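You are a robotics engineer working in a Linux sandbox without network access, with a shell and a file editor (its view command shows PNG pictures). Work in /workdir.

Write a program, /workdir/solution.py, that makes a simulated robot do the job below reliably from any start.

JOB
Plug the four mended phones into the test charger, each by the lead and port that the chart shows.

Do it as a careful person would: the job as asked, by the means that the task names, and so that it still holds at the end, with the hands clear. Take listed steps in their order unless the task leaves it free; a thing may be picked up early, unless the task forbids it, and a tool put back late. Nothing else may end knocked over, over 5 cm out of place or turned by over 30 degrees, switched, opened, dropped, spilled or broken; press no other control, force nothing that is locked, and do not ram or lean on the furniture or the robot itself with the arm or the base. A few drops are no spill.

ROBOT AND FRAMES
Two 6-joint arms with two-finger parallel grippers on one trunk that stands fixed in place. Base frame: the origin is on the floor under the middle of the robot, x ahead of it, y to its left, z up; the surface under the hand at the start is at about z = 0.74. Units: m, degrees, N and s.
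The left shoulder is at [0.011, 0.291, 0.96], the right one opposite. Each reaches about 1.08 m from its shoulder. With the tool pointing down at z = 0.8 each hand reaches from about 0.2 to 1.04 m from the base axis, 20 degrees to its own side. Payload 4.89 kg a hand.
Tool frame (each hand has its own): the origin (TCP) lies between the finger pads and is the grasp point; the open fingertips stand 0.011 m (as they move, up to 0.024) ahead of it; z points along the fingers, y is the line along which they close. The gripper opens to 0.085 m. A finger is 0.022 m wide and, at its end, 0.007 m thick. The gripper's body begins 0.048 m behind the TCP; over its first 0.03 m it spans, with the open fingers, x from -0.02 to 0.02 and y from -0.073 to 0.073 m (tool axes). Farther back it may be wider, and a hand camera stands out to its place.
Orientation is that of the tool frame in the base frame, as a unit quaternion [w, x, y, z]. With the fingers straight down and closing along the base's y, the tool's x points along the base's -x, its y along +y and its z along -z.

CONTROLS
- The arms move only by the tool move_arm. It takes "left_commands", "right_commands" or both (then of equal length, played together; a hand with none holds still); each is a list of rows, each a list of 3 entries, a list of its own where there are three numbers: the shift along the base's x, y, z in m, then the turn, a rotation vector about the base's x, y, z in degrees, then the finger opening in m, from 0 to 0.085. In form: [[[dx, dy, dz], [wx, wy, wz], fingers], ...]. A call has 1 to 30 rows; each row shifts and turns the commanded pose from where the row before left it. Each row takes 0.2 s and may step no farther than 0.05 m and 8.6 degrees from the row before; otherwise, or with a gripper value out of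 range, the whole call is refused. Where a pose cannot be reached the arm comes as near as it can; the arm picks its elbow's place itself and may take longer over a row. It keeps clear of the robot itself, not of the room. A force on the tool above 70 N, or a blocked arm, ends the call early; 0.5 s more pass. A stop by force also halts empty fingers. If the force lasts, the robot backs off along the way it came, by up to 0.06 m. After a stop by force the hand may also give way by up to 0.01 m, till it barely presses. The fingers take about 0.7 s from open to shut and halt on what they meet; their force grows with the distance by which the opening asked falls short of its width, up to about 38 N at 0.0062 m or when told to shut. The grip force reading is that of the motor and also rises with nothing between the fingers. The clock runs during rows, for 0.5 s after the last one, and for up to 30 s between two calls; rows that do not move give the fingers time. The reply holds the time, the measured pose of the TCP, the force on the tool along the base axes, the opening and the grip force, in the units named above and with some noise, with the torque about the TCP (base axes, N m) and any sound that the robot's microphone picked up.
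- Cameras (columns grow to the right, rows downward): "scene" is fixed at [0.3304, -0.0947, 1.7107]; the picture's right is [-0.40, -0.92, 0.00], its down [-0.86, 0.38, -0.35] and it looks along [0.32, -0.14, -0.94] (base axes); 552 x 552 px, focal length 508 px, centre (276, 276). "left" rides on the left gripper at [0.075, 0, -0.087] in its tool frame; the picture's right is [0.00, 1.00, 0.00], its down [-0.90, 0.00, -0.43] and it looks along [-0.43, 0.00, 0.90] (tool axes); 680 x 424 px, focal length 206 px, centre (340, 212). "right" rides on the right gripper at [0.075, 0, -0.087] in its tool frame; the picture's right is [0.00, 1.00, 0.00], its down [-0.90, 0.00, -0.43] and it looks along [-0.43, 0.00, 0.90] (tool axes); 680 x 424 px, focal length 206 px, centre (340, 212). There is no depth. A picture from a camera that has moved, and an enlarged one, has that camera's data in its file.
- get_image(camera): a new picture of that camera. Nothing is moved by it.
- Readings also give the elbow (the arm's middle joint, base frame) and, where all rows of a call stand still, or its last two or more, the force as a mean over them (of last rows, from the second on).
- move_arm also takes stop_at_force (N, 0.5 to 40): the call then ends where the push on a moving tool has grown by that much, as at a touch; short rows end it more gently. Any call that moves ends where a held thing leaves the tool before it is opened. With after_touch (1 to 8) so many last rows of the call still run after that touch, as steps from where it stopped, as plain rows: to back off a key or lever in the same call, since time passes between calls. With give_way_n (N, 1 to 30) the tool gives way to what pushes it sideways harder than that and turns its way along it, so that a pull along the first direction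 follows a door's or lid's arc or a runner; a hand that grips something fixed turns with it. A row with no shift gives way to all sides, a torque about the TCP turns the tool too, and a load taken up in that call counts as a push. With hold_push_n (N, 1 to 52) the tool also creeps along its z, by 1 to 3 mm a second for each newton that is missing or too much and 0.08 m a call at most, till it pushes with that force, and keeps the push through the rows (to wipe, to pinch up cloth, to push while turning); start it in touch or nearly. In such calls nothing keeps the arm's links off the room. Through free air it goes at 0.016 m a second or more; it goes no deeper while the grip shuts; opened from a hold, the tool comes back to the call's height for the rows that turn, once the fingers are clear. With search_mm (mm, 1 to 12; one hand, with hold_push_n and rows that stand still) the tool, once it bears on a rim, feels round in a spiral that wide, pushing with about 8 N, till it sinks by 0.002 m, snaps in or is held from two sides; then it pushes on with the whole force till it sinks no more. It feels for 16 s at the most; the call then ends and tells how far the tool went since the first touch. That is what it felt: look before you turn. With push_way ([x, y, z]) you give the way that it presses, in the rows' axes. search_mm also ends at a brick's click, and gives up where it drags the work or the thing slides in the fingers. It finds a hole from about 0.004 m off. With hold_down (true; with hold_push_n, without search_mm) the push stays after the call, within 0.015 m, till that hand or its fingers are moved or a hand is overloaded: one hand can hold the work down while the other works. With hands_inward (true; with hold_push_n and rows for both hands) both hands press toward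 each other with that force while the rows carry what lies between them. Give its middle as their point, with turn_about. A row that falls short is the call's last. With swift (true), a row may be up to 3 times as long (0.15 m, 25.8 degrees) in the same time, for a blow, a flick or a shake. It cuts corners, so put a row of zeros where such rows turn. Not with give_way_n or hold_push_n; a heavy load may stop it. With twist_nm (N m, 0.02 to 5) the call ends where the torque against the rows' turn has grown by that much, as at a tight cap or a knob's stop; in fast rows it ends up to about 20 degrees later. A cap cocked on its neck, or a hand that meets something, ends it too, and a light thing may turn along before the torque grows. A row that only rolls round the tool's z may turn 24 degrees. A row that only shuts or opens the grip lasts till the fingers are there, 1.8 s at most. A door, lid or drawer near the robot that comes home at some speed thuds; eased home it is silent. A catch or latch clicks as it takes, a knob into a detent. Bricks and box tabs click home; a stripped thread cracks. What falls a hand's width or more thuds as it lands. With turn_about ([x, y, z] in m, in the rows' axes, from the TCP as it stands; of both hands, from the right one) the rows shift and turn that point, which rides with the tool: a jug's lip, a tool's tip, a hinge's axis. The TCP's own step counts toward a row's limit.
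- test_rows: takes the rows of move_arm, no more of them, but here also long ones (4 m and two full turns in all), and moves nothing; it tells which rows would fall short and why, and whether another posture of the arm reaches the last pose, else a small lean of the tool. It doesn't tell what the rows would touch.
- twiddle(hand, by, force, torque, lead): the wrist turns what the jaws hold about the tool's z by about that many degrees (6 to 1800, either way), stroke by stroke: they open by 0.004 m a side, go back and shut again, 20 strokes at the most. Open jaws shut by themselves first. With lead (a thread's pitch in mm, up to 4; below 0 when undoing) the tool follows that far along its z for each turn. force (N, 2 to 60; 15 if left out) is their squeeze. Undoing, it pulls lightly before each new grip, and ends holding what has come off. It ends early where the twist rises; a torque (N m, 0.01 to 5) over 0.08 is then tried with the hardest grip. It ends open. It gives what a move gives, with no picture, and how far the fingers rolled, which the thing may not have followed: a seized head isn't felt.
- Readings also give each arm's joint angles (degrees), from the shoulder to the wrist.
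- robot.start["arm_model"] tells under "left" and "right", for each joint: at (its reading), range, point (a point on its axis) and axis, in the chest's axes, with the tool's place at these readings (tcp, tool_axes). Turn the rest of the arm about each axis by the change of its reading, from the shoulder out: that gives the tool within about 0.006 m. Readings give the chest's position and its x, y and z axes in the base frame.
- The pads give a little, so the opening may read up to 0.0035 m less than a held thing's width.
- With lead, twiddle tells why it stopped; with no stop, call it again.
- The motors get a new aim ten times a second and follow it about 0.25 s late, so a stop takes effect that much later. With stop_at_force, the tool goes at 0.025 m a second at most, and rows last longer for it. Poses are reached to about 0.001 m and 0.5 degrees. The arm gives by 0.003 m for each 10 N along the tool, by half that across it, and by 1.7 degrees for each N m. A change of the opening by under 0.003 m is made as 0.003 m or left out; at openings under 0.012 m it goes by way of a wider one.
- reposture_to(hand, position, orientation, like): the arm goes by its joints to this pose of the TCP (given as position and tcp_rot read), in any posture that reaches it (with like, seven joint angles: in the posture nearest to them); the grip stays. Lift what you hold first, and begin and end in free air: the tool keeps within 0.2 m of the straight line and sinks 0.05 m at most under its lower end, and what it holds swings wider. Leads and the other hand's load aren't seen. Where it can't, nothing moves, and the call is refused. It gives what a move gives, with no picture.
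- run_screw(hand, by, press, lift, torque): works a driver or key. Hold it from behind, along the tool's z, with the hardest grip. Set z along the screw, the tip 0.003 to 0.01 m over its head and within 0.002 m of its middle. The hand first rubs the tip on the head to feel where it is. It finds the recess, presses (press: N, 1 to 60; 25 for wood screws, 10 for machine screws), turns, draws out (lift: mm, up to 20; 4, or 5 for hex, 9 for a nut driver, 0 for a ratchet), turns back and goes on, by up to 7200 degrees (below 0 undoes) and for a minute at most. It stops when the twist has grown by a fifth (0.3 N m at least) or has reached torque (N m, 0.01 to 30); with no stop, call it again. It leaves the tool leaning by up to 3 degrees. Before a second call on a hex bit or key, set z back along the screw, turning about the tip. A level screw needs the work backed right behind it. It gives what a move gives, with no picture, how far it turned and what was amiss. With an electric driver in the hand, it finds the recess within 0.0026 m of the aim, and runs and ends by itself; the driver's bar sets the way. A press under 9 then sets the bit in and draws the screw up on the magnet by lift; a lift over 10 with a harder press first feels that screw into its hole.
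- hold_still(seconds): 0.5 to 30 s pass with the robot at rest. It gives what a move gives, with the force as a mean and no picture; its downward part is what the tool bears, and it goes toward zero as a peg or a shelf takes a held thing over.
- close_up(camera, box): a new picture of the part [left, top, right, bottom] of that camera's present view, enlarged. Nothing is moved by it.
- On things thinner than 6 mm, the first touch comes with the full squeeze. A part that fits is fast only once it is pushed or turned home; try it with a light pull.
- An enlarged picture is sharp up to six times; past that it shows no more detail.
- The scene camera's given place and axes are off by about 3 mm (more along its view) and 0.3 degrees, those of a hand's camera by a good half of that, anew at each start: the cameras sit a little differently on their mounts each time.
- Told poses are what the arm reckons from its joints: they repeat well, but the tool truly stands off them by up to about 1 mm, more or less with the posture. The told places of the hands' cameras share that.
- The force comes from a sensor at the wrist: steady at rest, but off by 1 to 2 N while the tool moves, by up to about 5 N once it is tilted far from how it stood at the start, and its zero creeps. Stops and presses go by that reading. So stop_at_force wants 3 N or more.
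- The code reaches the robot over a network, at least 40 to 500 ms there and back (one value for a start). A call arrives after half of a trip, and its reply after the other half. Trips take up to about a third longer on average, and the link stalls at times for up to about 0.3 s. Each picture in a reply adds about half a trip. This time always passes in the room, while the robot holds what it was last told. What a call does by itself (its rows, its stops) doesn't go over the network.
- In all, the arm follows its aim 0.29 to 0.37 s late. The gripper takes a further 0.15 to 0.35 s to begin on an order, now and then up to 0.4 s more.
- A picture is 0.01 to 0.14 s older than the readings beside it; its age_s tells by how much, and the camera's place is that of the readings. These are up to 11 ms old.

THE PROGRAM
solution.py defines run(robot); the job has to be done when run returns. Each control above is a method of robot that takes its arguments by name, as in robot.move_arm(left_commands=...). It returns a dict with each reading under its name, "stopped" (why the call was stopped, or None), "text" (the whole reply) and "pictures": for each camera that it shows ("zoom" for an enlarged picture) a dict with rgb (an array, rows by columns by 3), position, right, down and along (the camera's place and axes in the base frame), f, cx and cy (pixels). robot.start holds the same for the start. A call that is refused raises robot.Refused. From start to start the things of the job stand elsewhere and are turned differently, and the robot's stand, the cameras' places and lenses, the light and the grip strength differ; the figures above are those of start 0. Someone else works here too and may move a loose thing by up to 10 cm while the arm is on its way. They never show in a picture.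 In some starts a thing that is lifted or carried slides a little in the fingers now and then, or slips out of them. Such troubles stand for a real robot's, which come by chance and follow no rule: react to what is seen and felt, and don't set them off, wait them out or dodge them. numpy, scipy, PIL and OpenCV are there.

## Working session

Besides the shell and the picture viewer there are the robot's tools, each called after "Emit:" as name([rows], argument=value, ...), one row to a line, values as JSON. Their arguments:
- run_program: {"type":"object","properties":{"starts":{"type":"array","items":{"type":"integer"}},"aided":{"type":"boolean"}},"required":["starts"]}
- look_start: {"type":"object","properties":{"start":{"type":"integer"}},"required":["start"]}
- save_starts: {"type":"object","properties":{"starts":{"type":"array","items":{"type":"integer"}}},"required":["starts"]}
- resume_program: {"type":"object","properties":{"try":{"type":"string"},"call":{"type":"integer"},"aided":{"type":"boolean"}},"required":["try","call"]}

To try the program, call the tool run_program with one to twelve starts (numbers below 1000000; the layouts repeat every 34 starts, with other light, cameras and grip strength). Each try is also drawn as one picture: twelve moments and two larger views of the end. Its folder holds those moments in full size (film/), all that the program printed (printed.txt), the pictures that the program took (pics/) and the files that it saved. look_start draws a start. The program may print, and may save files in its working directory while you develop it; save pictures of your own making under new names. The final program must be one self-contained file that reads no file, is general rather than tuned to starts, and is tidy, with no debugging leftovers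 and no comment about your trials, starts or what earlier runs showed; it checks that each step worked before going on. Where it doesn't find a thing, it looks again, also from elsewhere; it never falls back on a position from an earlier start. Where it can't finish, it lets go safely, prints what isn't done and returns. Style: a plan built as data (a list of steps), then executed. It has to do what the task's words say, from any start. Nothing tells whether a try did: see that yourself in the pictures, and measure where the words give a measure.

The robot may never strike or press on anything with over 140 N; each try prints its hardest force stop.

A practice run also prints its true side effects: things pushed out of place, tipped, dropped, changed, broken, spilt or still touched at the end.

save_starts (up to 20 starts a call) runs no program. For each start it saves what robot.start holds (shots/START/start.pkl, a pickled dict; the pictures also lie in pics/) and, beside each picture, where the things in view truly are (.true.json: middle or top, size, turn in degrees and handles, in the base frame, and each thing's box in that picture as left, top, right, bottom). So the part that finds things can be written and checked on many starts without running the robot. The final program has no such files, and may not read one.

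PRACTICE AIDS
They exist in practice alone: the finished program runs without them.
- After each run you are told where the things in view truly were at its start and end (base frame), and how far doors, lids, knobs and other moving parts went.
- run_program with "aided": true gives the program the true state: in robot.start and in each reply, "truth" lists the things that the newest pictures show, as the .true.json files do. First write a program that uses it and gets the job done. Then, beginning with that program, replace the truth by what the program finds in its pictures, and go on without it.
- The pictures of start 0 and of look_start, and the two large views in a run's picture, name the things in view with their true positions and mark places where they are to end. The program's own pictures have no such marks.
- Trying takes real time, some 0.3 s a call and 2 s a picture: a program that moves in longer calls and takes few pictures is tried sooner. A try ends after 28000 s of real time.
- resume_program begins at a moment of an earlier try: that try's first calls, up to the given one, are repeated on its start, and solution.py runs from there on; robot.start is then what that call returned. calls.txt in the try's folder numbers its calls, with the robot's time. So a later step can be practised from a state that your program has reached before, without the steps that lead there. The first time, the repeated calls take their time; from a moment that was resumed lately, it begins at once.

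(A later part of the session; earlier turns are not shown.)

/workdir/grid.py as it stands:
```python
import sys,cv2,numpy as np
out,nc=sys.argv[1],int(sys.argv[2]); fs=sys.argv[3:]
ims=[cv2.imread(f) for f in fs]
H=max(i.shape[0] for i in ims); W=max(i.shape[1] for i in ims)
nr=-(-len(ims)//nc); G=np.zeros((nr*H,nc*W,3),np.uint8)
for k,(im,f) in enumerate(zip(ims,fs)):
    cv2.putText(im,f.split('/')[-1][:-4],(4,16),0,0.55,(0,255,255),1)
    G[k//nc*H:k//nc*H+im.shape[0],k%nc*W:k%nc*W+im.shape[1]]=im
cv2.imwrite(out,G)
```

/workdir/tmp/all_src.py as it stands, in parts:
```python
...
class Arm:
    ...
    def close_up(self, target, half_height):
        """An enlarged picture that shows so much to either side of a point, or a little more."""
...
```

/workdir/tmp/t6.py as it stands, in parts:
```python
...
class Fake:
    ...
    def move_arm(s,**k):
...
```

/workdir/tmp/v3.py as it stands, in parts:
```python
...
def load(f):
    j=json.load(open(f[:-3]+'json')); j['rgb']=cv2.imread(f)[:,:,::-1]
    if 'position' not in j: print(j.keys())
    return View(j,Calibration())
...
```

```bash
cd /workdir && grep -v "kept\|sight \|spot" runs/015_start7/log.txt | cut -c1-170 | sed -n 5,100p; grep -v "kept\|sight \|spot" runs/015_start10/log.txt | cut -c1-170 | grep -A8 "STEP the red"
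```

```text
       [ 0.9037, -0.3374,  0.8878]]), array([-1.2673,  0.3134,  1.0291, -0.1299, -0.1163,  0.0285]))
chart [(1, 'yellow', 'pink'), (2, 'blue', 'white'), (3, 'orange', 'green'), (4, 'red', 'black')]
STEP the yellow lead into port 1 0 (66.7, 4, 49)
  grasp (np.float64(1.3), 0.029)
  hover 0.07 wide p[ 0.7094 -0.1008  0.7453] head 23 pitch 0 roll -0 | wide yellow plug err [1.3 0.6 1.3]
  closed 0.0173 [-0.6  0.5 -1. ]
  tilt [-0.1 -0.2  0. ]
  inspect [0.07 0.13] [-0.4  0.1  0.4] [-0.1 -0.   0. ]  wide yellow plug err [1.2 0.7 1.4]
  push 20 [ 9.8  0.2 -0.4] snap 0.0168
review []
STEP the yellow lead into the pink phone 0 (177.8, 14, 91)
  grasp []
  lay_out 0.0 0.0
  closed 0.0079 [-0.1  0.7 -1.3]
  lay_pose [-0.217  0.028 -0.036] -170 -52
review ['the yellow lead into the pink phone']
review ['the yellow lead into the pink phone']
STEP the yellow lead into the pink phone 1 (236.9, 17, 120)
  grasp (np.float64(2.6), 0.025)
  hover 0.11 slim p[ 0.6368 -0.204   0.7506] head -125 pitch 1 roll 15 | slim yellow plug err [1.2 0.6 0.6]
  closed 0.0132 [ 0.7 -0.6  0.6]
  tilt [-0.5 -0.7  0. ]
  inspect [0.08 0.22] [-0.1 -0.2  1.4] [-0.5 -0.  -0. ]  slim yellow plug err [0.3 0.5 1.3]
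  push 20 [12.5  0.1 -1. ] snap 0.0127
review []
STEP the blue lead into port 2 0 (327.4, 21, 162)
  grasp (np.float64(2.4), 0.023)
  hover 0.06 wide p[ 0.7718 -0.2156  0.7522] head -53 pitch -13 roll 36 | wide blue plug err [ 1.3 -0.3  1. ]
  closed 0.0173 [-0.2  0.  -2.2]
  tilt [-0.2 -0.1 -0. ]
  inspect [0.09 0.14] [-0.2  0.2  0.4] [-0.2 -0.  -0. ]  wide blue plug err [0.7 0.5 0.9]
  push 20 [ 9.8  0.5 -0.2] snap 0.0173
  arm pop None
review ['the yellow lead into port 1']
review ['the yellow lead into port 1']
STEP the blue lead into the white phone 0 (428.3, 28, 202)
  grasp (np.float64(0.0), 0.025)
  hover 0.05 slim p[ 0.7153 -0.231   0.7479] head -168 pitch -16 roll 1 | slim blue plug err [1.  0.1 1.1]
  closed 0.0127 [-0.2 -0.1 -0. ]
  tilt [ 0.3  0.8 -0. ]
  inspect [0.05 0.27] [-0.2  0.3 -0.2] [ 0.3  0.  -0. ]  slim blue plug err [0.2 1.3 1.5]
  push 20 [ 7.2  0.1 -0.2] snap 0.0127
review ['the yellow lead into port 1']
review ['the yellow lead into port 1']
STEP the yellow lead into port 1 1 (522.1, 33, 248)
  grasp (np.float64(1.6), 0.029)
  hover 0.07 wide p[ 0.7487 -0.2976  0.746 ] head -82 pitch 0 roll -3 | wide yellow plug err [0.8 0.4 2. ]
  closed 0.0173 [ 0.3 -0.1 -0.9]
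  tilt [-0.1 -0.4 -0. ]
  inspect [0.04 0.12] [0.3 0.3 1.1] [-0. -0. -0.]  wide yellow plug err [0.3 0.4 0.9]
  push 20 [10.2  0.4 -0.5] snap 0.0168
review []
STEP the orange lead into port 3 0 (618.5, 41, 290)
  grasp (np.float64(1.6), 0.029)
  hover 0.08 wide p[ 0.7056 -0.3345  0.7452] head 13 pitch 0 roll -0 | wide orange plug err [ 1.6 -0.3  1.2]
  closed 0.0168 [-0.5  0.  -1.2]
  tilt [ 0.3 -0.3 -0. ]
  inspect [0.12 0.15] [-0.4  0.3  0.6] [ 0.3 -0.  -0. ]  wide orange plug err [ 0.5 -0.4  0.4]
  push 20 [10.1 -0.1 -0.2] snap 0.0173
  arm pop None
review ['the yellow lead into port 1']
review ['the yellow lead into port 1']
STEP the yellow lead into port 1 2 (720.1, 46, 330)
  grasp (np.float64(0.1), 0.029)
  hover 0.07 wide p[ 0.7215 -0.1988  0.751 ] head -131 pitch -18 roll 16 | wide yellow plug err [0.9 0.5 1.7]
  closed 0.0175 [-0.1  0.2 -1.7]
  tilt [-0.4  2.9  0. ]
  inspect [0.05 0.16] [0.2 0.  0.7] [-0.1  0.  -0. ]  wide yellow plug err [2.2 0.1 0.5]
  push 20 [10.2  0.1  0.8] snap 0.0173
review []
STEP the orange lead into the green phone 0 (813.2, 56, 372)
  grasp (np.float64(0.6), 0.025)
  hover 0.07 slim p[ 0.6967 -0.3667  0.7454] head -93 pitch 1 roll 1 | slim orange plug err [0.7 0.1 1.3]
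  closed 0.0132 [ 1.1  1.4 -0.8]
  tilt [-0.3  0.2 -0. ]
  inspect [0.09 0.23] [0.  0.1 0.7] [-0.3  0.  -0. ]  slim orange plug err [0.6 0.5 1.2]
  push 20 [ 7.3  0.1 -0.2] snap 0.0127
review []
STEP the red lead into port 4 0 (901.8, 61, 414)
  grasp (np.float64(1.0), 0.029)
  hover 0.05 wide p[0.7973 0.001  0.7456] head -27 pitch 0 roll -3 | wide red plug err [1.2 0.5 1.6]
  closed 0.0173 [-0.5  0.7 -0.3]
  tilt [-0.1  0.2 -0. ]
  inspect [0.07 0.11] [-0.8 -0.   0.9] [ 0.  0. -0.]  wide red plug err [ 1.4 -0.4  0.6]
  push 20 [ 9.9 -0.2 -0.1] snap 0.0168
review []
STEP the red lead into the black phone 0 (1017.0, 71, 457)
  grasp (np.float64(0.2), 0.025)
  hover 0.08 slim p[ 0.7483 -0.1249  0.7498] head 136 pitch -24 roll -4 | slim red plug err [0.8 0.7 1.1]
  closed 0.0132 [-0.7 -0.3  0.6]
  tilt [-0.3  1.5 -0. ]
  inspect [0.05 0.44] [-0.4  0.2  0.5] [-0.3  0.   0. ]  slim red plug err [0.7 0.2 2.5]
  push 20 [ 6.8  0.2 -0.4] snap 0.0132
review []
STEP the red lead into port 4 0 (663.6, 37, 314)
  grasp None
  TROUBLE the lead cannot be taken as it lies
review ['the red lead into port 4']
review ['the red lead into port 4']
STEP the red lead into port 4 1 (690.9, 45, 331)
  grasp None
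  lay_out 0.146 14.8
  early [-0.0001  0.0004  0.0032]
  TROUBLE the fingers came down on something
review ['the red lead into port 4']
review ['the red lead into port 4']
STEP the red lead into port 4 2 (729.0, 51, 354)
  grasp None
  lay_out 0.0 2.8
  closed 0.0173 [-0.2 -0.1 -0.4]
  lay_pose [-0.07   0.16  -0.036] 0 0
review ['the red lead into port 4']
review ['the red lead into port 4']
STEP the red lead into port 4 3 (793.2, 64, 388)
  grasp (np.float64(1.3), 0.029)
  hover 0.06 wide p[ 0.7565 -0.0557  0.7441] head 0 pitch 1 roll -0 | wide red plug err [ 1.5 -0.7 -0.9]
  closed 0.0173 [-0.4  0.7 -0.1]
  tilt [-0.2  2.   0. ]
  inspect [0.09 0.3 ] [-0.7 -0.2 -0.7] [-0.1  0.   0. ]  wide red plug err [ 1.1 -0.3 -0.7]
  push 20 [ 9.2  0.4 -0.1] snap 0.0169
review []
STEP the red lead into the black phone 0 (903.2, 71, 430)
  grasp (np.float64(0.0), 0.025)
  hover 0.08 slim p[ 0.7532 -0.1277  0.7443] head 64 pitch -1 roll 2 | slim red plug err [ 0.8 -0.3  0.3]
  closed 0.013 [-0.3 -0.3  0.2]
  tilt [ 0.1  1.  -0. ]
  inspect [0.06 0.19] [-0.2  0.2  0.9] [ 0.1  0.  -0. ]  slim red plug err [ 0.6 -0.2  0.6]
  push 20 [ 6.6  0.1 -0.2] snap 0.013
review []
```

```bash
cd /workdir && grep -v "sight \|spot" runs/015_start8/log.txt | cut -c1-170 | grep -A70 "STEP the red lead into port 4 0"; ls runs/015_start8/s*review* | head -20; python3 grid.py tmp/g.png 2 $(ls runs/015_start8/s*review* | head -4); grep -c pop runs/015_start*/log.txt
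```

```text
STEP the red lead into port 4 0 (797.5, 58, 374)
  kept 42 survey
  grasp (np.float64(0.9), 0.029)
  hover 0.09 wide p[0.8057 0.0326 0.7449] head 2 pitch 0 roll -2 | wide red plug err [ 0.7 -0.3  0.9]
  closed 0.0173 [-0.4  0.9 -0.9]
  kept 45 inspect
  tilt [-0.3  0.5 -0. ]
  inspect [0.06 0.08] [-0.9 -0.   0. ] [-0.3  0.  -0. ]  wide red plug err [0.1 0.5 0. ]
  push 20 [ 9.4 -0.1 -0.3] snap 0.0173
  review the red lead into port 4 0.06 [-1.8 -2.   1.1]
review ['the yellow lead into the pink phone']
review ['the yellow lead into the pink phone']
STEP the red lead into the black phone 0 (910.3, 64, 414)
  kept 48 survey
  kept 49 survey
  grasp (np.float64(0.2), 0.025)
  hover 0.07 slim p[ 0.7358 -0.13    0.7492] head 140 pitch -23 roll -5 | slim red plug err [ 0.4 -0.4  0.5]
  closed 0.013 [-0.7  0.5 -0.5]
  kept 52 inspect
  tilt [0.1 3.4 0. ]
  inspect [0.05 0.5 ] [ 0.2 -0.1  0.5] [ 0.1  0.  -0. ]  slim red plug err [0.4 0.  1.1]
  push 20 [ 6.6 -0.4 -0.2] snap 0.0133
  review the red lead into port 4 0.06 [-2.1 -1.9  0.6]
  review the red lead into the black phone 0.15 [-1.7 -2.  -0.8]
review ['the yellow lead into the pink phone']
review ['the yellow lead into the pink phone']
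STEP the yellow lead into the pink phone 5 (1010.3, 69, 460)
  kept 56 survey
  kept 57 survey
  grasp []
  TROUBLE the lead cannot be taken as it lies
  review the red lead into port 4 0.06 [-1.6 -2.2  1.1]
  review the red lead into the black phone 0.15 [-1.4 -2.2 -0.3]
review ['the yellow lead into the pink phone']
review ['the yellow lead into the pink phone']
STEP the yellow lead into the pink phone 6 (1047.4, 75, 483)
  kept 61 survey
  kept 62 survey
  grasp []
  TROUBLE the lead cannot be taken as it lies
  review the red lead into port 4 0.07 [-1.8 -2.4  1.2]
  review the red lead into the black phone 0.15 [-1.9 -2.3 -0.6]
review ['the yellow lead into the pink phone']
review ['the yellow lead into the pink phone']
STEP the yellow lead into the pink phone 7 (1087.5, 81, 506)
  kept 66 survey
  kept 67 survey
  grasp []
  TROUBLE the lead cannot be taken as it lies
  review the red lead into port 4 0.06 [-1.8 -2.1  1.1]
  review the red lead into the black phone 0.15 [-1.6 -2.2 -0.2]
review ['the yellow lead into the pink phone']
review ['the yellow lead into the pink phone']
STEP the yellow lead into the pink phone 8 (1125.4, 85, 529)
  kept 71 survey
  kept 72 survey
  grasp []
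  TROUBLE the lead cannot be taken as it lies
  review the red lead into port 4 0.07 [-2.6 -2.   0.6]
  review the red lead into the black phone 0.14 [-2.1 -2.1 -0.9]
review ['the yellow lead into the pink phone', 'the red lead into port 4']
  review the red lead into port 4 0.06 [-2.6 -2.   0.6]
review ['the yellow lead into the pink phone', 'the red lead into port 4']
STEP the red lead into port 4 1 (1162.2, 91, 552)
  closed 0.0173 [ 0.5 -0.6  1. ]
  push 40 [10.3  0.1  0.3] None 0.0169
  review the red lead into the black phone 0.14 [-2.  -1.9 -1.7]
review ['the yellow lead into the pink phone']
review ['the yellow lead into the pink phone']
STEP the yellow lead into the pink phone 9 (1204.9, 92, 572)
  kept 78 survey
runs/015_start8/s047_review.png
runs/015_start8/s054_review.png
runs/015_start8/s055_review.png
runs/015_start8/s059_review.png
runs/015_start8/s060_review.png
runs/015_start8/s064_review.png
runs/015_start8/s065_review.png
runs/015_start8/s069_review.png
runs/015_start8/s070_review.png
runs/015_start8/s074_review.png
runs/015_start8/s075_review.png
runs/015_start8/s076_review.png
runs/015_start8/s077_review.png
runs/015_start8/s081_review.png
runs/015_start0/log.txt:0
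runs/015_start1/log.txt:0
runs/015_start10/log.txt:0
runs/015_start11/log.txt:0
runs/015_start12/log.txt:0
runs/015_start2/log.txt:0
runs/015_start31/log.txt:0
runs/015_start4/log.txt:0
runs/015_start6/log.txt:0
runs/015_start7/log.txt:2
runs/015_start8/log.txt:0
runs/015_start9/log.txt:0
```

View /workdir/tmp/g.png

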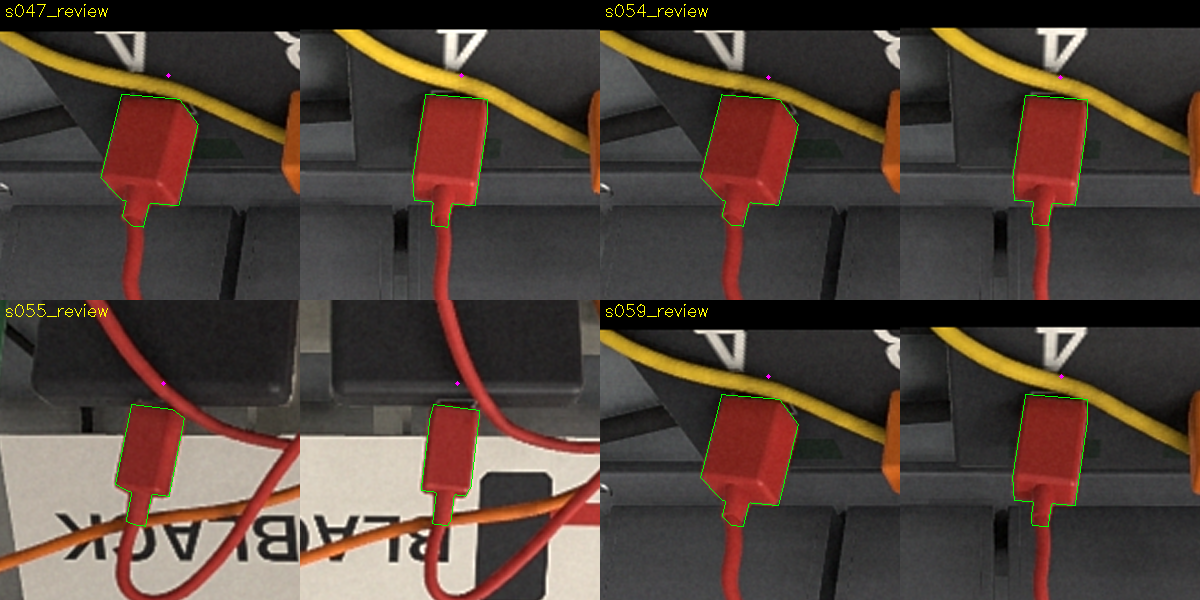

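```bash
cd /workdir && grep -h -A1 "push 20.*None" runs/015_start*/log.txt | cut -c1-80; ls runs/015_start7/ | grep -v "^s0\|^k0"; ls runs/015_start7/pics | wc -l; sed -n 180,204p runs/015_start7/calls.txt | cut -c1-220; grep -n "kept\|STEP" runs/015_start7/log.txt | sed -n 1,30p | cut -c1-80
```

```text
  push 20 [ 4.3 -0.  -0.4] None 0.0132
  push 34 [ 7.7 -0.4 -0.3] snap 0.0132
--
  push 20 [ 4.   0.2 -0.2] None 0.0132
  push 34 [10.7 -0.1 -0.7] snap 0.0132
--
  push 20 [ 3.2 -0.2 -0.3] None 0.0132
  push 34 [ 9.6 -0.5 -0.1] snap 0.0128
--
  push 20 [-0.1 -0.6 -0.1] None 0.0128
  push 20 [-0.1 -0.  -1.3] None 0.0128
  push 20 [-0.2 -0.4  0.6] None 0.0128
  push 20 [-0.3  0.1 -2.6] None 0.0128
  push 20 [ 6.3 -0.4  1.2] snap 0.0128
--
  push 20 [ 3.7  0.1 -0.3] None 0.0133
  push 34 [ 7.9 -0.  -0.4] snap 0.0133
--
  push 20 [ 3.4  0.1 -0.3] None 0.0133
  push 34 [ 7.6  0.1 -0.1] snap 0.0133
calls.txt
film
film.png
hang.txt
log.txt
pics
printed.txt
solution.py
310
180 391.2 s move_arm
181 391.4 s close_up
182 391.6 s close_up
183 393.8 s move_arm
184 395.1 s move_arm
185 396.3 s move_arm
186 397.5 s move_arm
187 402.6 s move_arm
188 404.4 s move_arm
189 406.2 s move_arm
190 410.2 s move_arm
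191 414.4 s move_arm
192 416.4 s move_arm
193 418.9 s move_arm
194 419.1 s close_up
195 421.0 s move_arm
196 421.1 s close_up
197 423.4 s move_arm
198 423.6 s close_up
199 425.7 s move_arm
200 425.9 s close_up
201 428.3 s move_arm
202 428.5 s close_up
203 431.2 s move_arm
204 431.4 s close_up
23:STEP the yellow lead into port 1 0 (66.7, 4, 49)
24:  kept 1 survey
28:  kept 2 survey
34:  kept 5 inspect
39:STEP the yellow lead into the pink phone 0 (177.8, 14, 91)
40:  kept 7 survey
49:STEP the yellow lead into the pink phone 1 (236.9, 17, 120)
50:  kept 9 survey
52:  kept 10 survey
57:  kept 13 inspect
62:STEP the blue lead into port 2 0 (327.4, 21, 162)
63:  kept 15 survey
70:  kept 18 inspect
77:STEP the blue lead into the white phone 0 (428.3, 28, 202)
78:  kept 20 survey
81:  kept 21 survey
86:  kept 24 inspect
92:STEP the yellow lead into port 1 1 (522.1, 33, 248)
93:  kept 26 survey
96:  kept 27 survey
101:  kept 30 inspect
106:STEP the orange lead into port 3 0 (618.5, 41, 290)
107:  kept 32 survey
113:  kept 35 inspect
120:STEP the yellow lead into port 1 2 (720.1, 46, 330)
121:  kept 37 survey
125:  kept 38 survey
131:  kept 41 inspect
136:STEP the orange lead into the green phone 0 (813.2, 56, 372)
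137:  kept 43 survey
```

```bash
cd /workdir && ls runs/015_start7/pics | grep png | sed -n 55,115p | tr '\n' ' '; ls runs/015_start7/film
```

```text
164_zoom.png 176_zoom.png 177_zoom.png 191_zoom.png 193_zoom.png 195_zoom.png 197_zoom.png 199_zoom.png 202_zoom.png 205_zoom.png 217_zoom.png 218_zoom.png 231_zoom.png 233_zoom.png 235_zoom.png 238_zoom.png 240_zoom.png 242_zoom.png 244_zoom.png 246_zoom.png 248_zoom.png 250_zoom.png 253_zoom.png 256_zoom.png 267_zoom.png 268_zoom.png 281_zoom.png 283_zoom.png 285_zoom.png 287_zoom.png 289_zoom.png 291_zoom.png 294_zoom.png 296_zoom.png 298_zoom.png 300_zoom.png 302_zoom.png 305_zoom.png 316_zoom.png 318_zoom.png 330_zoom.png 332_zoom.png 335_zoom.png 337_zoom.png 339_zoom.png 341_zoom.png 344_zoom.png 355_zoom.png 356_zoom.png 369_zoom.png 371_zoom.png 373_zoom.png 375_zoom.png 377_zoom.png 379_zoom.png 381_zoom.png 383_zoom.png 386_zoom.png 388_zoom.png 390_zoom.png 393_zoom.png 00_0s.png
01_42s.png
02_85s.png
03_134s.png
04_193s.png
05_268s.png
06_336s.png
07_474s.png
08_659s.png
09_819s.png
10_961s.png
11_1104s.png
```

```bash
cd /workdir && P=runs/015_start7/pics; ls $P | grep png | sed -n 40,56p | tr '\n' ' '; cat > tmp/m.py <<'EOF'
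import sys,cv2,numpy as np
n=int(sys.argv[1]); ims=[]
for f in sys.argv[2:]:
    im=cv2.resize(cv2.imread(f),(1500//n,int(1500/n*424/680)),interpolation=cv2.INTER_AREA); cv2.putText(im,f.split('/')[-1],(4,16),0,0.55,(0,255,255),1); ims.append(im)
while len(ims)%n: ims.append(ims[0]*0)
cv2.imwrite('tmp/g.png',np.vstack([np.hstack(ims[i:i+n]) for i in range(0,len(ims),n)]))
EOF
python3 tmp/m.py 3 $P/{150,152,164,176,177,191,193,199,267,281,283,316,318,330,332}_zoom.png
```

```text
114_zoom.png 116_zoom.png 118_zoom.png 120_zoom.png 139_zoom.png 141_zoom.png 143_zoom.png 145_zoom.png 147_zoom.png 150_zoom.png 152_zoom.png 154_zoom.png 156_zoom.png 159_zoom.png 161_zoom.png 164_zoom.png 176_zoom.png 
```

View /workdir/tmp/g.png

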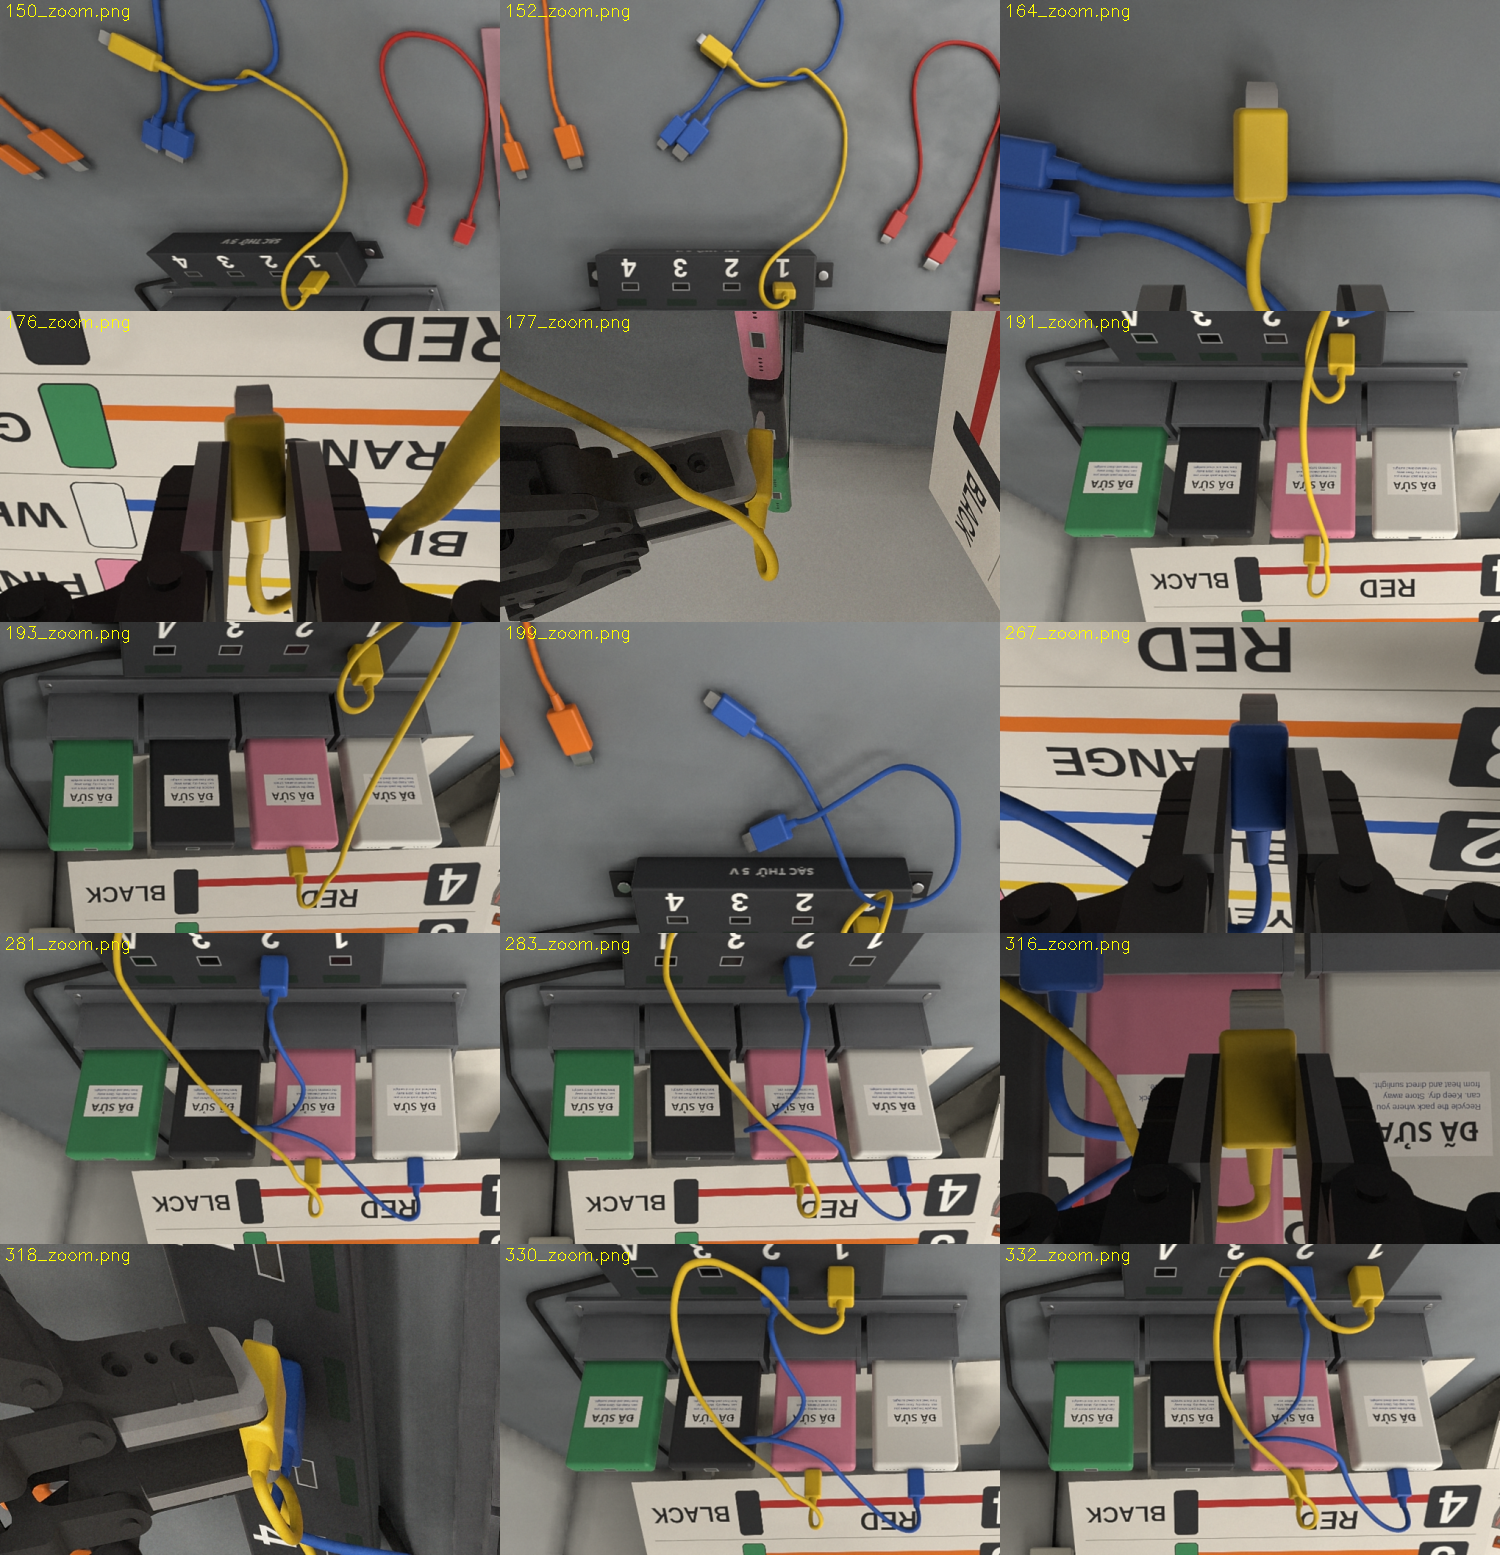

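```bash
cd /workdir && ls tmp/*.py | tr '\n' ' '; grep -l "def run" tmp/*.py | head; sed -n 300,332p runs/015_start7/calls.txt; head -c 600 runs/015_start7/printed.txt; python3 -c "
import pickle;s=pickle.load(open('shots/7/start.pkl','rb'));print(s.keys())"
```

```text
tmp/all_src.py tmp/k.py tmp/m.py tmp/meas.py tmp/mont.py tmp/t1.py tmp/t10.py tmp/t11.py tmp/t12.py tmp/t13.py tmp/t2.py tmp/t3.py tmp/t4.py tmp/t5.py tmp/t6.py tmp/t7.py tmp/t8.py tmp/t9.py tmp/v1.py tmp/v2.py tmp/v3.py tmp/v4.py tmp/all_src.py
300 639.0 s move_arm
301 642.7 s move_arm
302 644.7 s move_arm
303 650.5 s move_arm
304 659.2 s move_arm
305 664.9 s move_arm
306 672.0 s move_arm
307 680.1 s move_arm
308 684.1 s move_arm
309 684.2 s close_up
310 684.5 s close_up
311 686.4 s move_arm
312 687.6 s move_arm
313 688.8 s move_arm
314 690.0 s move_arm
315 695.1 s move_arm
316 696.9 s move_arm
317 698.7 s move_arm
318 702.8 s move_arm
319 707.0 s move_arm
320 709.0 s move_arm
321 710.6 s move_arm
322 710.7 s close_up
323 712.9 s move_arm
324 713.0 s close_up
325 715.2 s move_arm
326 715.4 s close_up
327 717.5 s move_arm
328 717.6 s close_up
329 720.1 s move_arm
330 720.2 s close_up
331 722.2 s move_arm
332 722.3 s close_up
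dict_keys(['stopped', 'text', 'time', 'left_position', 'left_tcp_rot', 'left_wrist_force', 'left_moment', 'left_width', 'left_grip_force', 'left_joint angles', 'left_elbow', 'right_position', 'right_tcp_rot', 'right_wrist_force', 'right_moment', 'right_width', 'right_grip_force', 'right_joint angles', 'right_elbow', 'chest position', 'chest axes', 'pictures', 'arm_model'])
```

```bash
cd /workdir && cp solution.py tmp/solution_015.py && cp -r src tmp/src_015 && cat > solution.py <<'EOF'
import numpy as np, cv2
from scipy.spatial.transform import Rotation
def run(robot):
    r=robot.start; n=[0]
    w,*v=r['right_tcp_rot']; R=Rotation.from_quat([*v,w]).as_matrix(); op=r['right_width']+0.01
    def go(d,k,pic=True):
        r=robot.move_arm(right_commands=[[(np.array(d)/k).tolist(),[0,0,0],op]]*k+[[[0,0,0],[0,0,0],op]]*2)
        print(n[0],np.round(r['right_position'],3),r['right_wrist_force'],r.get('heard'),r['stopped'])
        if pic:
            im=robot.close_up(camera='left',box=[170,106,510,318])['pictures']['zoom']['rgb']
            cv2.imwrite(f'e{n[0]:02d}.png',im[:,:,::-1])
        n[0]+=1
    go([0,0,0],3)
    go(-0.05*R[:,2],4)
    go([-0.04,0,0],8); go([-0.04,0,0],8)
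    for i in range(5): go([0,0,0.028],1)
EOF
```

```text
(no output)
```

Emit:
resume_program(try="015_start7", call=315)

```text
start 7: the program ran to its end; ended at 714 s after 18 calls; force stops 0; side effects: none; picture: runs/016_start7/film.png
truly, at the start (base frame, m): yellow lead middle [0.629, -0.163, 0.743]; wide yellow plug middle [0.709, -0.101, 0.744], turned -67.0 degrees; slim yellow plug middle [0.729, -0.147, 0.744], turned -67.0 degrees; blue lead middle [0.635, -0.209, 0.743]; wide blue plug middle [0.745, -0.218, 0.744], turned -103.0 degrees; slim blue plug middle [0.714, -0.258, 0.744], turned -107.0 degrees; orange lead middle [0.615, -0.38, 0.742]; wide orange plug middle [0.705, -0.334, 0.744], turned -77.0 degrees; slim orange plug middle [0.716, -0.383, 0.744], turned -77.0 degrees; red lead middle [0.691, 0.0, 0.742]; wide red plug middle [0.797, 0.0, 0.744], turned -117.0 degrees; slim red plug middle [0.774, -0.044, 0.744], turned -117.0 degrees; minus contact middle [0.656, 0.119, 0.755], turned -90.0 degrees; bridge contact middle [0.656, 0.071, 0.755], turned -90.0 degrees; bridge contact middle [0.722, 0.119, 0.755], turned -90.0 degrees; plus contact middle [0.722, 0.071, 0.755], turned -90.0 degrees
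truly, at the end (base frame, m): yellow lead middle [0.822, -0.205, 0.83]; wide yellow plug middle [0.723, -0.165, 0.749], turned 123.0 degrees; slim yellow plug middle [0.902, -0.174, 0.9], turned 91.0 degrees; blue lead middle [0.872, -0.168, 0.874]; wide blue plug middle [0.826, -0.192, 0.789], turned -91.0 degrees; slim blue plug middle [0.903, -0.092, 0.899], turned -90.0 degrees; orange lead middle [0.734, -0.253, 0.772]; wide orange plug middle [0.825, -0.237, 0.789], turned 90.0 degrees; slim orange plug middle [0.693, -0.366, 0.744], turned -177.0 degrees; red lead middle [0.691, 0.0, 0.742]; wide red plug middle [0.797, 0.0, 0.744], turned -117.0 degrees; slim red plug middle [0.774, -0.044, 0.744], turned -117.0 degrees; white phone middle [0.903, -0.092, 0.816], turned -90.0 degrees; charge test chart middle [1.064, -0.156, 0.933], turned -85.0 degrees; black phone middle [0.903, -0.256, 0.816], turned -90.0 degrees; pink phone middle [0.903, -0.174, 0.816], turned -90.0 degrees
0 [ 0.804 -0.236  0.801] [-1.1, -3.7, 3.7] None None
1 [ 0.762 -0.236  0.825] [1.2, -2.5, 3.1] None None
2 [ 0.722 -0.236  0.825] [0.3, -3.6, 3.5] pop None
3 [ 0.682 -0.236  0.826] [2.0, -3.7, 4.2] None None
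4 [ 0.681 -0.237  0.853] [-1.2, -3.8, 2.8] None None
5 [ 0.681 -0.236  0.882] [-1.2, -4.1, 2.8] None None
6 [ 0.681 -0.236  0.909] [-1.2, -4.0, 2.8] None None
7 [ 0.681 -0.236  0.937] [-1.0, -4.2, 2.9] None None
8 [ 0.681 -0.237  0.965] [-0.9, -4.1, 2.8] None None
```

```bash
cd /workdir && cp tmp/solution_015.py solution.py; python3 tmp/m.py 2 runs/016_start7/e0{0,1,2,3}.png
```

```text
(no output)
```

View /workdir/tmp/g.png

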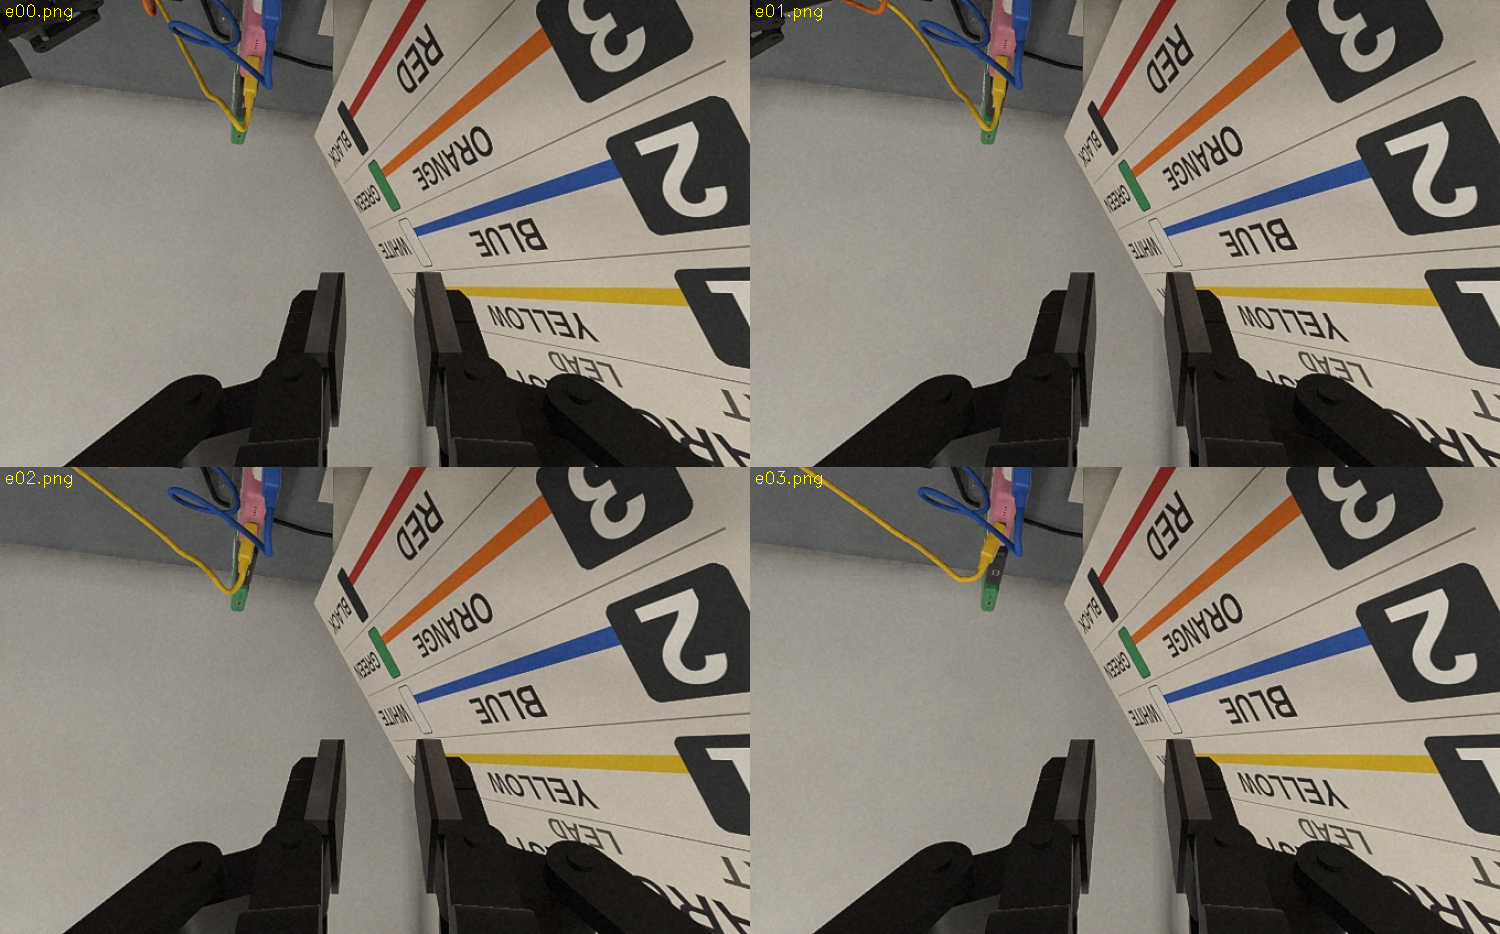

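```bash
cd /workdir && cat > solution.py <<'EOF'
import numpy as np, cv2
from scipy.spatial.transform import Rotation
def run(robot):
    r=robot.start; n=[0]
    w,*v=r['right_tcp_rot']; R=Rotation.from_quat([*v,w]).as_matrix(); op=[0.0]
    def go(d,k,pic=True):
        r=robot.move_arm(right_commands=[[(np.array(d)/k).tolist(),[0,0,0],op[0]]]*k+[[[0,0,0],[0,0,0],op[0]]]*2)
        print(n[0],np.round(r['right_position'],3),r['right_wrist_force'],r.get('heard'),r['stopped'])
        if pic:
            im=robot.close_up(camera='left',box=[200,30,404,157])['pictures']['zoom']['rgb']
            cv2.imwrite(f'e{n[0]:02d}.png',im[:,:,::-1])
            im=robot.get_image(camera='right')['pictures']['right']['rgb']
            cv2.imwrite(f'f{n[0]:02d}.png',im[:,:,::-1])
        n[0]+=1
    go([0,0,0],1)
    op[0]=0.027
    go([0,0,0],3,False)
    go(-0.025*R[:,2],2)
    go(-0.025*R[:,2],2)
    go(-0.025*R[:,2],4)
    go(-0.025*R[:,2],4)
    go(-0.025*R[:,2],4)
EOF
```

```text
(no output)
```

Emit:
resume_program(try="015_start7", call=315)

```text
start 7: the program ran to its end; ended at 711 s after 19 calls; force stops 0; side effects: none; picture: runs/017_start7/film.png
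truly, at the start (base frame, m): yellow lead middle [0.629, -0.163, 0.743]; wide yellow plug middle [0.709, -0.101, 0.744], turned -67.0 degrees; slim yellow plug middle [0.729, -0.147, 0.744], turned -67.0 degrees; blue lead middle [0.635, -0.209, 0.743]; wide blue plug middle [0.745, -0.218, 0.744], turned -103.0 degrees; slim blue plug middle [0.714, -0.258, 0.744], turned -107.0 degrees; orange lead middle [0.615, -0.38, 0.742]; wide orange plug middle [0.705, -0.334, 0.744], turned -77.0 degrees; slim orange plug middle [0.716, -0.383, 0.744], turned -77.0 degrees; red lead middle [0.691, 0.0, 0.742]; wide red plug middle [0.797, 0.0, 0.744], turned -117.0 degrees; slim red plug middle [0.774, -0.044, 0.744], turned -117.0 degrees; minus contact middle [0.656, 0.119, 0.755], turned -90.0 degrees; bridge contact middle [0.656, 0.071, 0.755], turned -90.0 degrees; bridge contact middle [0.722, 0.119, 0.755], turned -90.0 degrees; plus contact middle [0.722, 0.071, 0.755], turned -90.0 degrees
truly, at the end (base frame, m): yellow lead middle [0.852, -0.212, 0.843]; wide yellow plug middle [0.806, -0.154, 0.797], turned 106.0 degrees; slim yellow plug middle [0.902, -0.174, 0.899], turned 92.0 degrees; blue lead middle [0.872, -0.168, 0.874]; wide blue plug middle [0.826, -0.192, 0.789], turned -91.0 degrees; slim blue plug middle [0.903, -0.092, 0.899], turned -90.0 degrees; orange lead middle [0.741, -0.255, 0.771]; wide orange plug middle [0.825, -0.237, 0.789], turned 89.0 degrees; slim orange plug middle [0.694, -0.367, 0.744], turned 180.0 degrees; red lead middle [0.691, 0.0, 0.742]; wide red plug middle [0.797, 0.0, 0.744], turned -117.0 degrees; slim red plug middle [0.774, -0.044, 0.744], turned -117.0 degrees; black phone middle [0.903, -0.256, 0.816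], turned -90.0 degrees; pink phone middle [0.903, -0.174, 0.816], turned -90.0 degrees; green phone middle [0.903, -0.338, 0.816], turned -90.0 degrees; white phone middle [0.903, -0.092, 0.816], turned -90.0 degrees
0 [ 0.804 -0.236  0.802] [0.0, -4.5, 7.0] None None
1 [ 0.804 -0.236  0.802] [-1.3, -4.2, 3.5] None None
2 [ 0.783 -0.237  0.813] [-0.5, -3.6, 3.3] None None
3 [ 0.762 -0.236  0.825] [1.4, -2.8, 3.4] None None
4 [ 0.741 -0.236  0.838] [3.1, -1.5, 2.8] None None
5 [ 0.718 -0.237  0.85 ] [-0.7, -4.0, 2.7] pop None
6 [ 0.696 -0.236  0.862] [-0.8, -4.1, 2.8] None None
```

```bash
cd /workdir && cp tmp/solution_015.py solution.py; R=runs/017_start7; python3 tmp/m.py 3 $R/e0{0,2,3}.png $R/f0{0,2,3}.png $R/e0{4,5,6}.png $R/f0{4,5,6}.png
```

```text
(no output)
```

View /workdir/tmp/g.png

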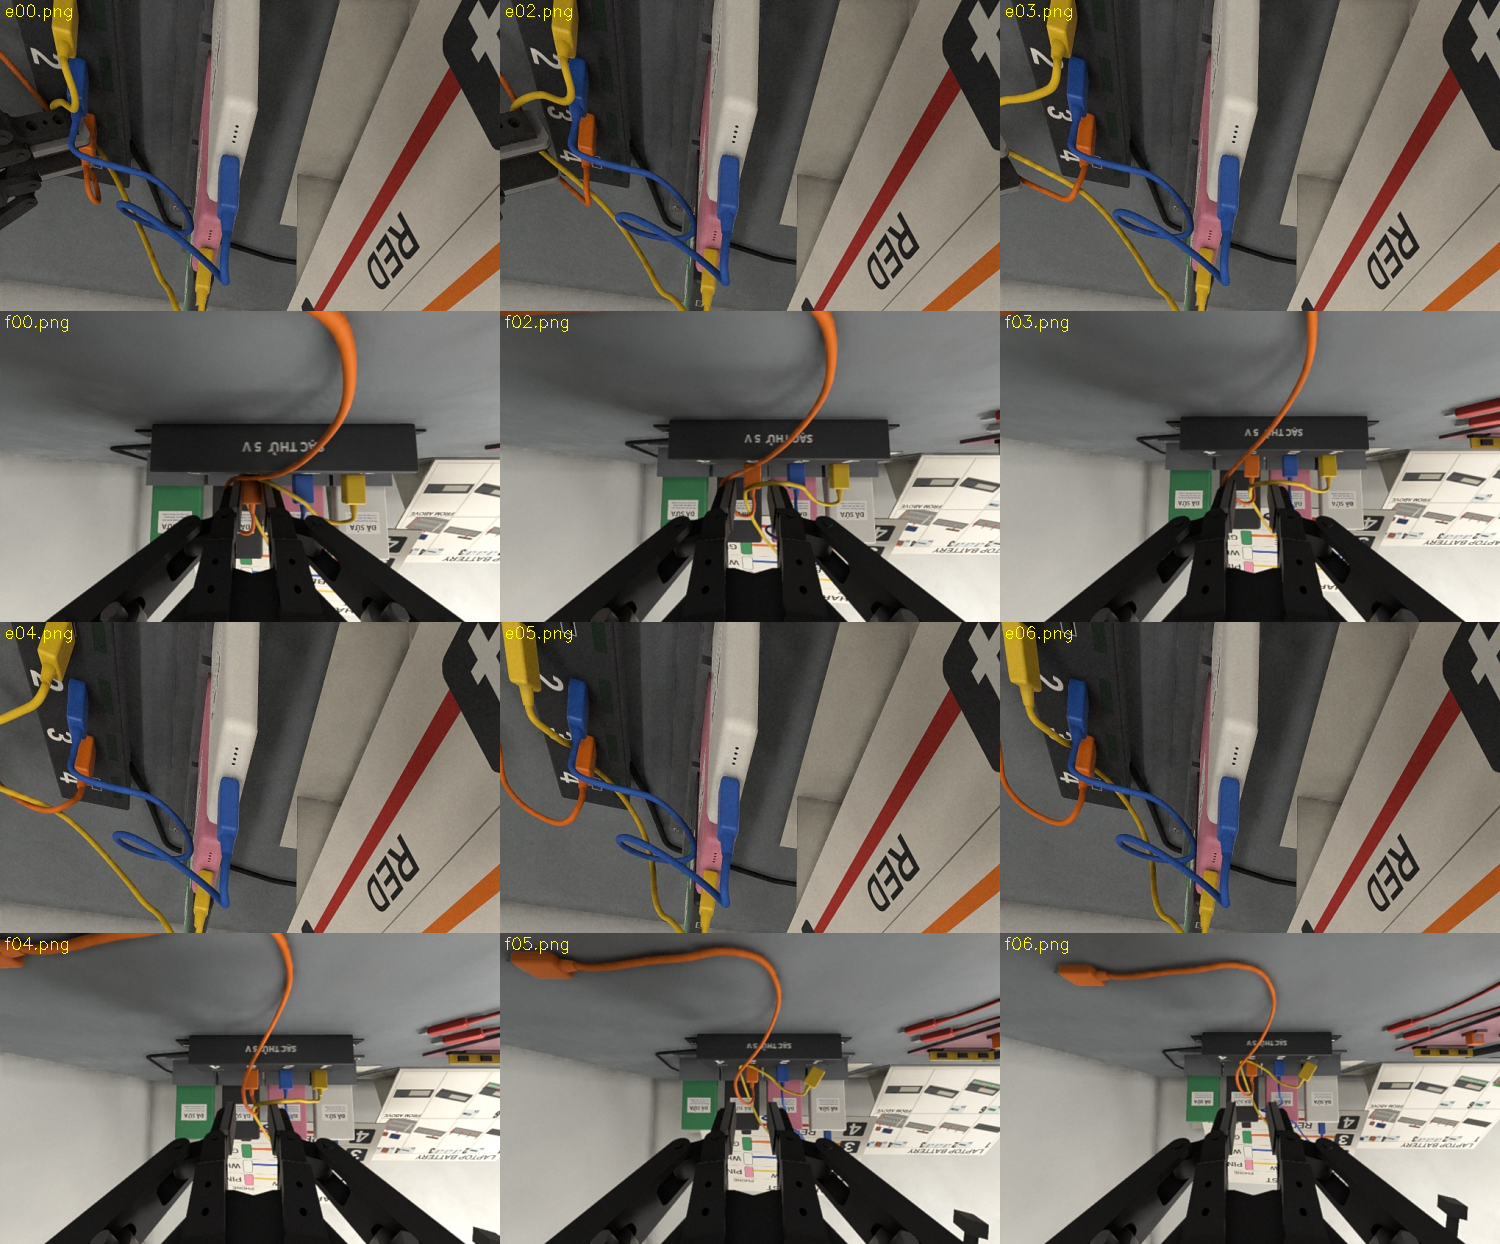

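```bash
cd /workdir && ls runs | tr '\n' ' '; cat runs/015_start7/pics/050_zoom.json 2>/dev/null | head -30; ls runs/015_start7/pics | grep png | sed -n 20,32p | tr '\n' ' '; for s in 0 1 2 4 6 7 8 9 10 11 12 31; do grep -m1 STEP runs/015_start$s/log.txt; done
```

```text
002_start1 004_start0 005_start0 006_start0 007_start0 008_start1 008_start10 008_start12 008_start15 008_start20 008_start21 008_start24 008_start28 008_start3 008_start31 008_start32 008_start5 009_start0 010_start0 011_start0 012_start0 012_start1 013_start0 013_start1 014_start0 014_start1 014_start10 014_start3 014_start31 014_start5 015_start0 015_start1 015_start10 015_start11 015_start12 015_start2 015_start31 015_start4 015_start6 015_start7 015_start8 015_start9 016_start7 017_start7 036_zoom.png 039_zoom.png 041_zoom.png 043_zoom.png 047_zoom.png 049_zoom.png 051_zoom.png 054_zoom.png 059_zoom.png 061_zoom.png 064_zoom.png 066_zoom.png 069_zoom.png STEP the yellow lead into port 1 0 (74.5, 6, 49)
STEP the yellow lead into port 1 0 (75.0, 5, 49)
STEP the yellow lead into port 1 0 (69.4, 5, 49)
STEP the yellow lead into port 1 0 (58.6, 5, 49)
STEP the yellow lead into port 1 0 (82.2, 4, 49)
STEP the yellow lead into port 1 0 (66.7, 4, 49)
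STEP the yellow lead into port 1 0 (73.6, 5, 49)
STEP the yellow lead into port 1 0 (68.5, 5, 49)
STEP the yellow lead into port 1 0 (61.5, 4, 49)
STEP the yellow lead into port 1 0 (66.8, 5, 49)
STEP the yellow lead into port 1 0 (72.0, 5, 49)
STEP the yellow lead into port 1 0 (76.2, 5, 49)
```

```bash
cd /workdir && ls runs/015_start7/pics | sed -n 40,56p | tr '\n' ' '; cat runs/015_start7/pics/064_zoom.json; ls runs/008_start28 runs/008_start28/pics | head -70 | tr '\n' ' '; python3 tmp/m.py 3 $(for s in 0 1 2 4 6 7 8 9 10 11 12 31; do ls runs/015_start$s/pics/*zoom.png | sed -n 24p; done)
```

```text
036_zoom.png 039_zoom.json 039_zoom.png 041_zoom.json 041_zoom.png 043_zoom.json 043_zoom.png 047_zoom.json 047_zoom.png 049_zoom.json 049_zoom.png 051_zoom.json 051_zoom.png 054_zoom.json 054_zoom.png 059_zoom.json 059_zoom.png {"position": [0.5265, -0.1445, 1.0916], "right": [0.0036, 1.0, -0.0001], "down": [0.767, -0.0027, 0.6416], "along": [0.6416, -0.0023, -0.767], "f": 549.5, "cx": 341.3, "cy": 409.3, "age_s": 0.027}runs/008_start28: C.pkl cal0.pkl cal0.png cal1.pkl cal1.png cal2.pkl cal2.png cal3.pkl cal3.png cal4.pkl cal4.png calls.txt chart.pkl chart.png film film.png over.pkl over.png over2.pkl over2.png pics printed.txt solution.py truth0.pkl  runs/008_start28/pics: 000_left.json 000_left.png 000_right.json 000_right.png 000_scene.json 000_scene.png 004_right.json 004_right.png 005_zoom.json 005_zoom.png 007_right.json 007_right.png 010_zoom.json 010_zoom.png 012_zoom.json 012_zoom.png 015_zoom.json 015_zoom.png 017_zoom.json 017_zoom.png 021_zoom.json 021_zoom.png 
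```

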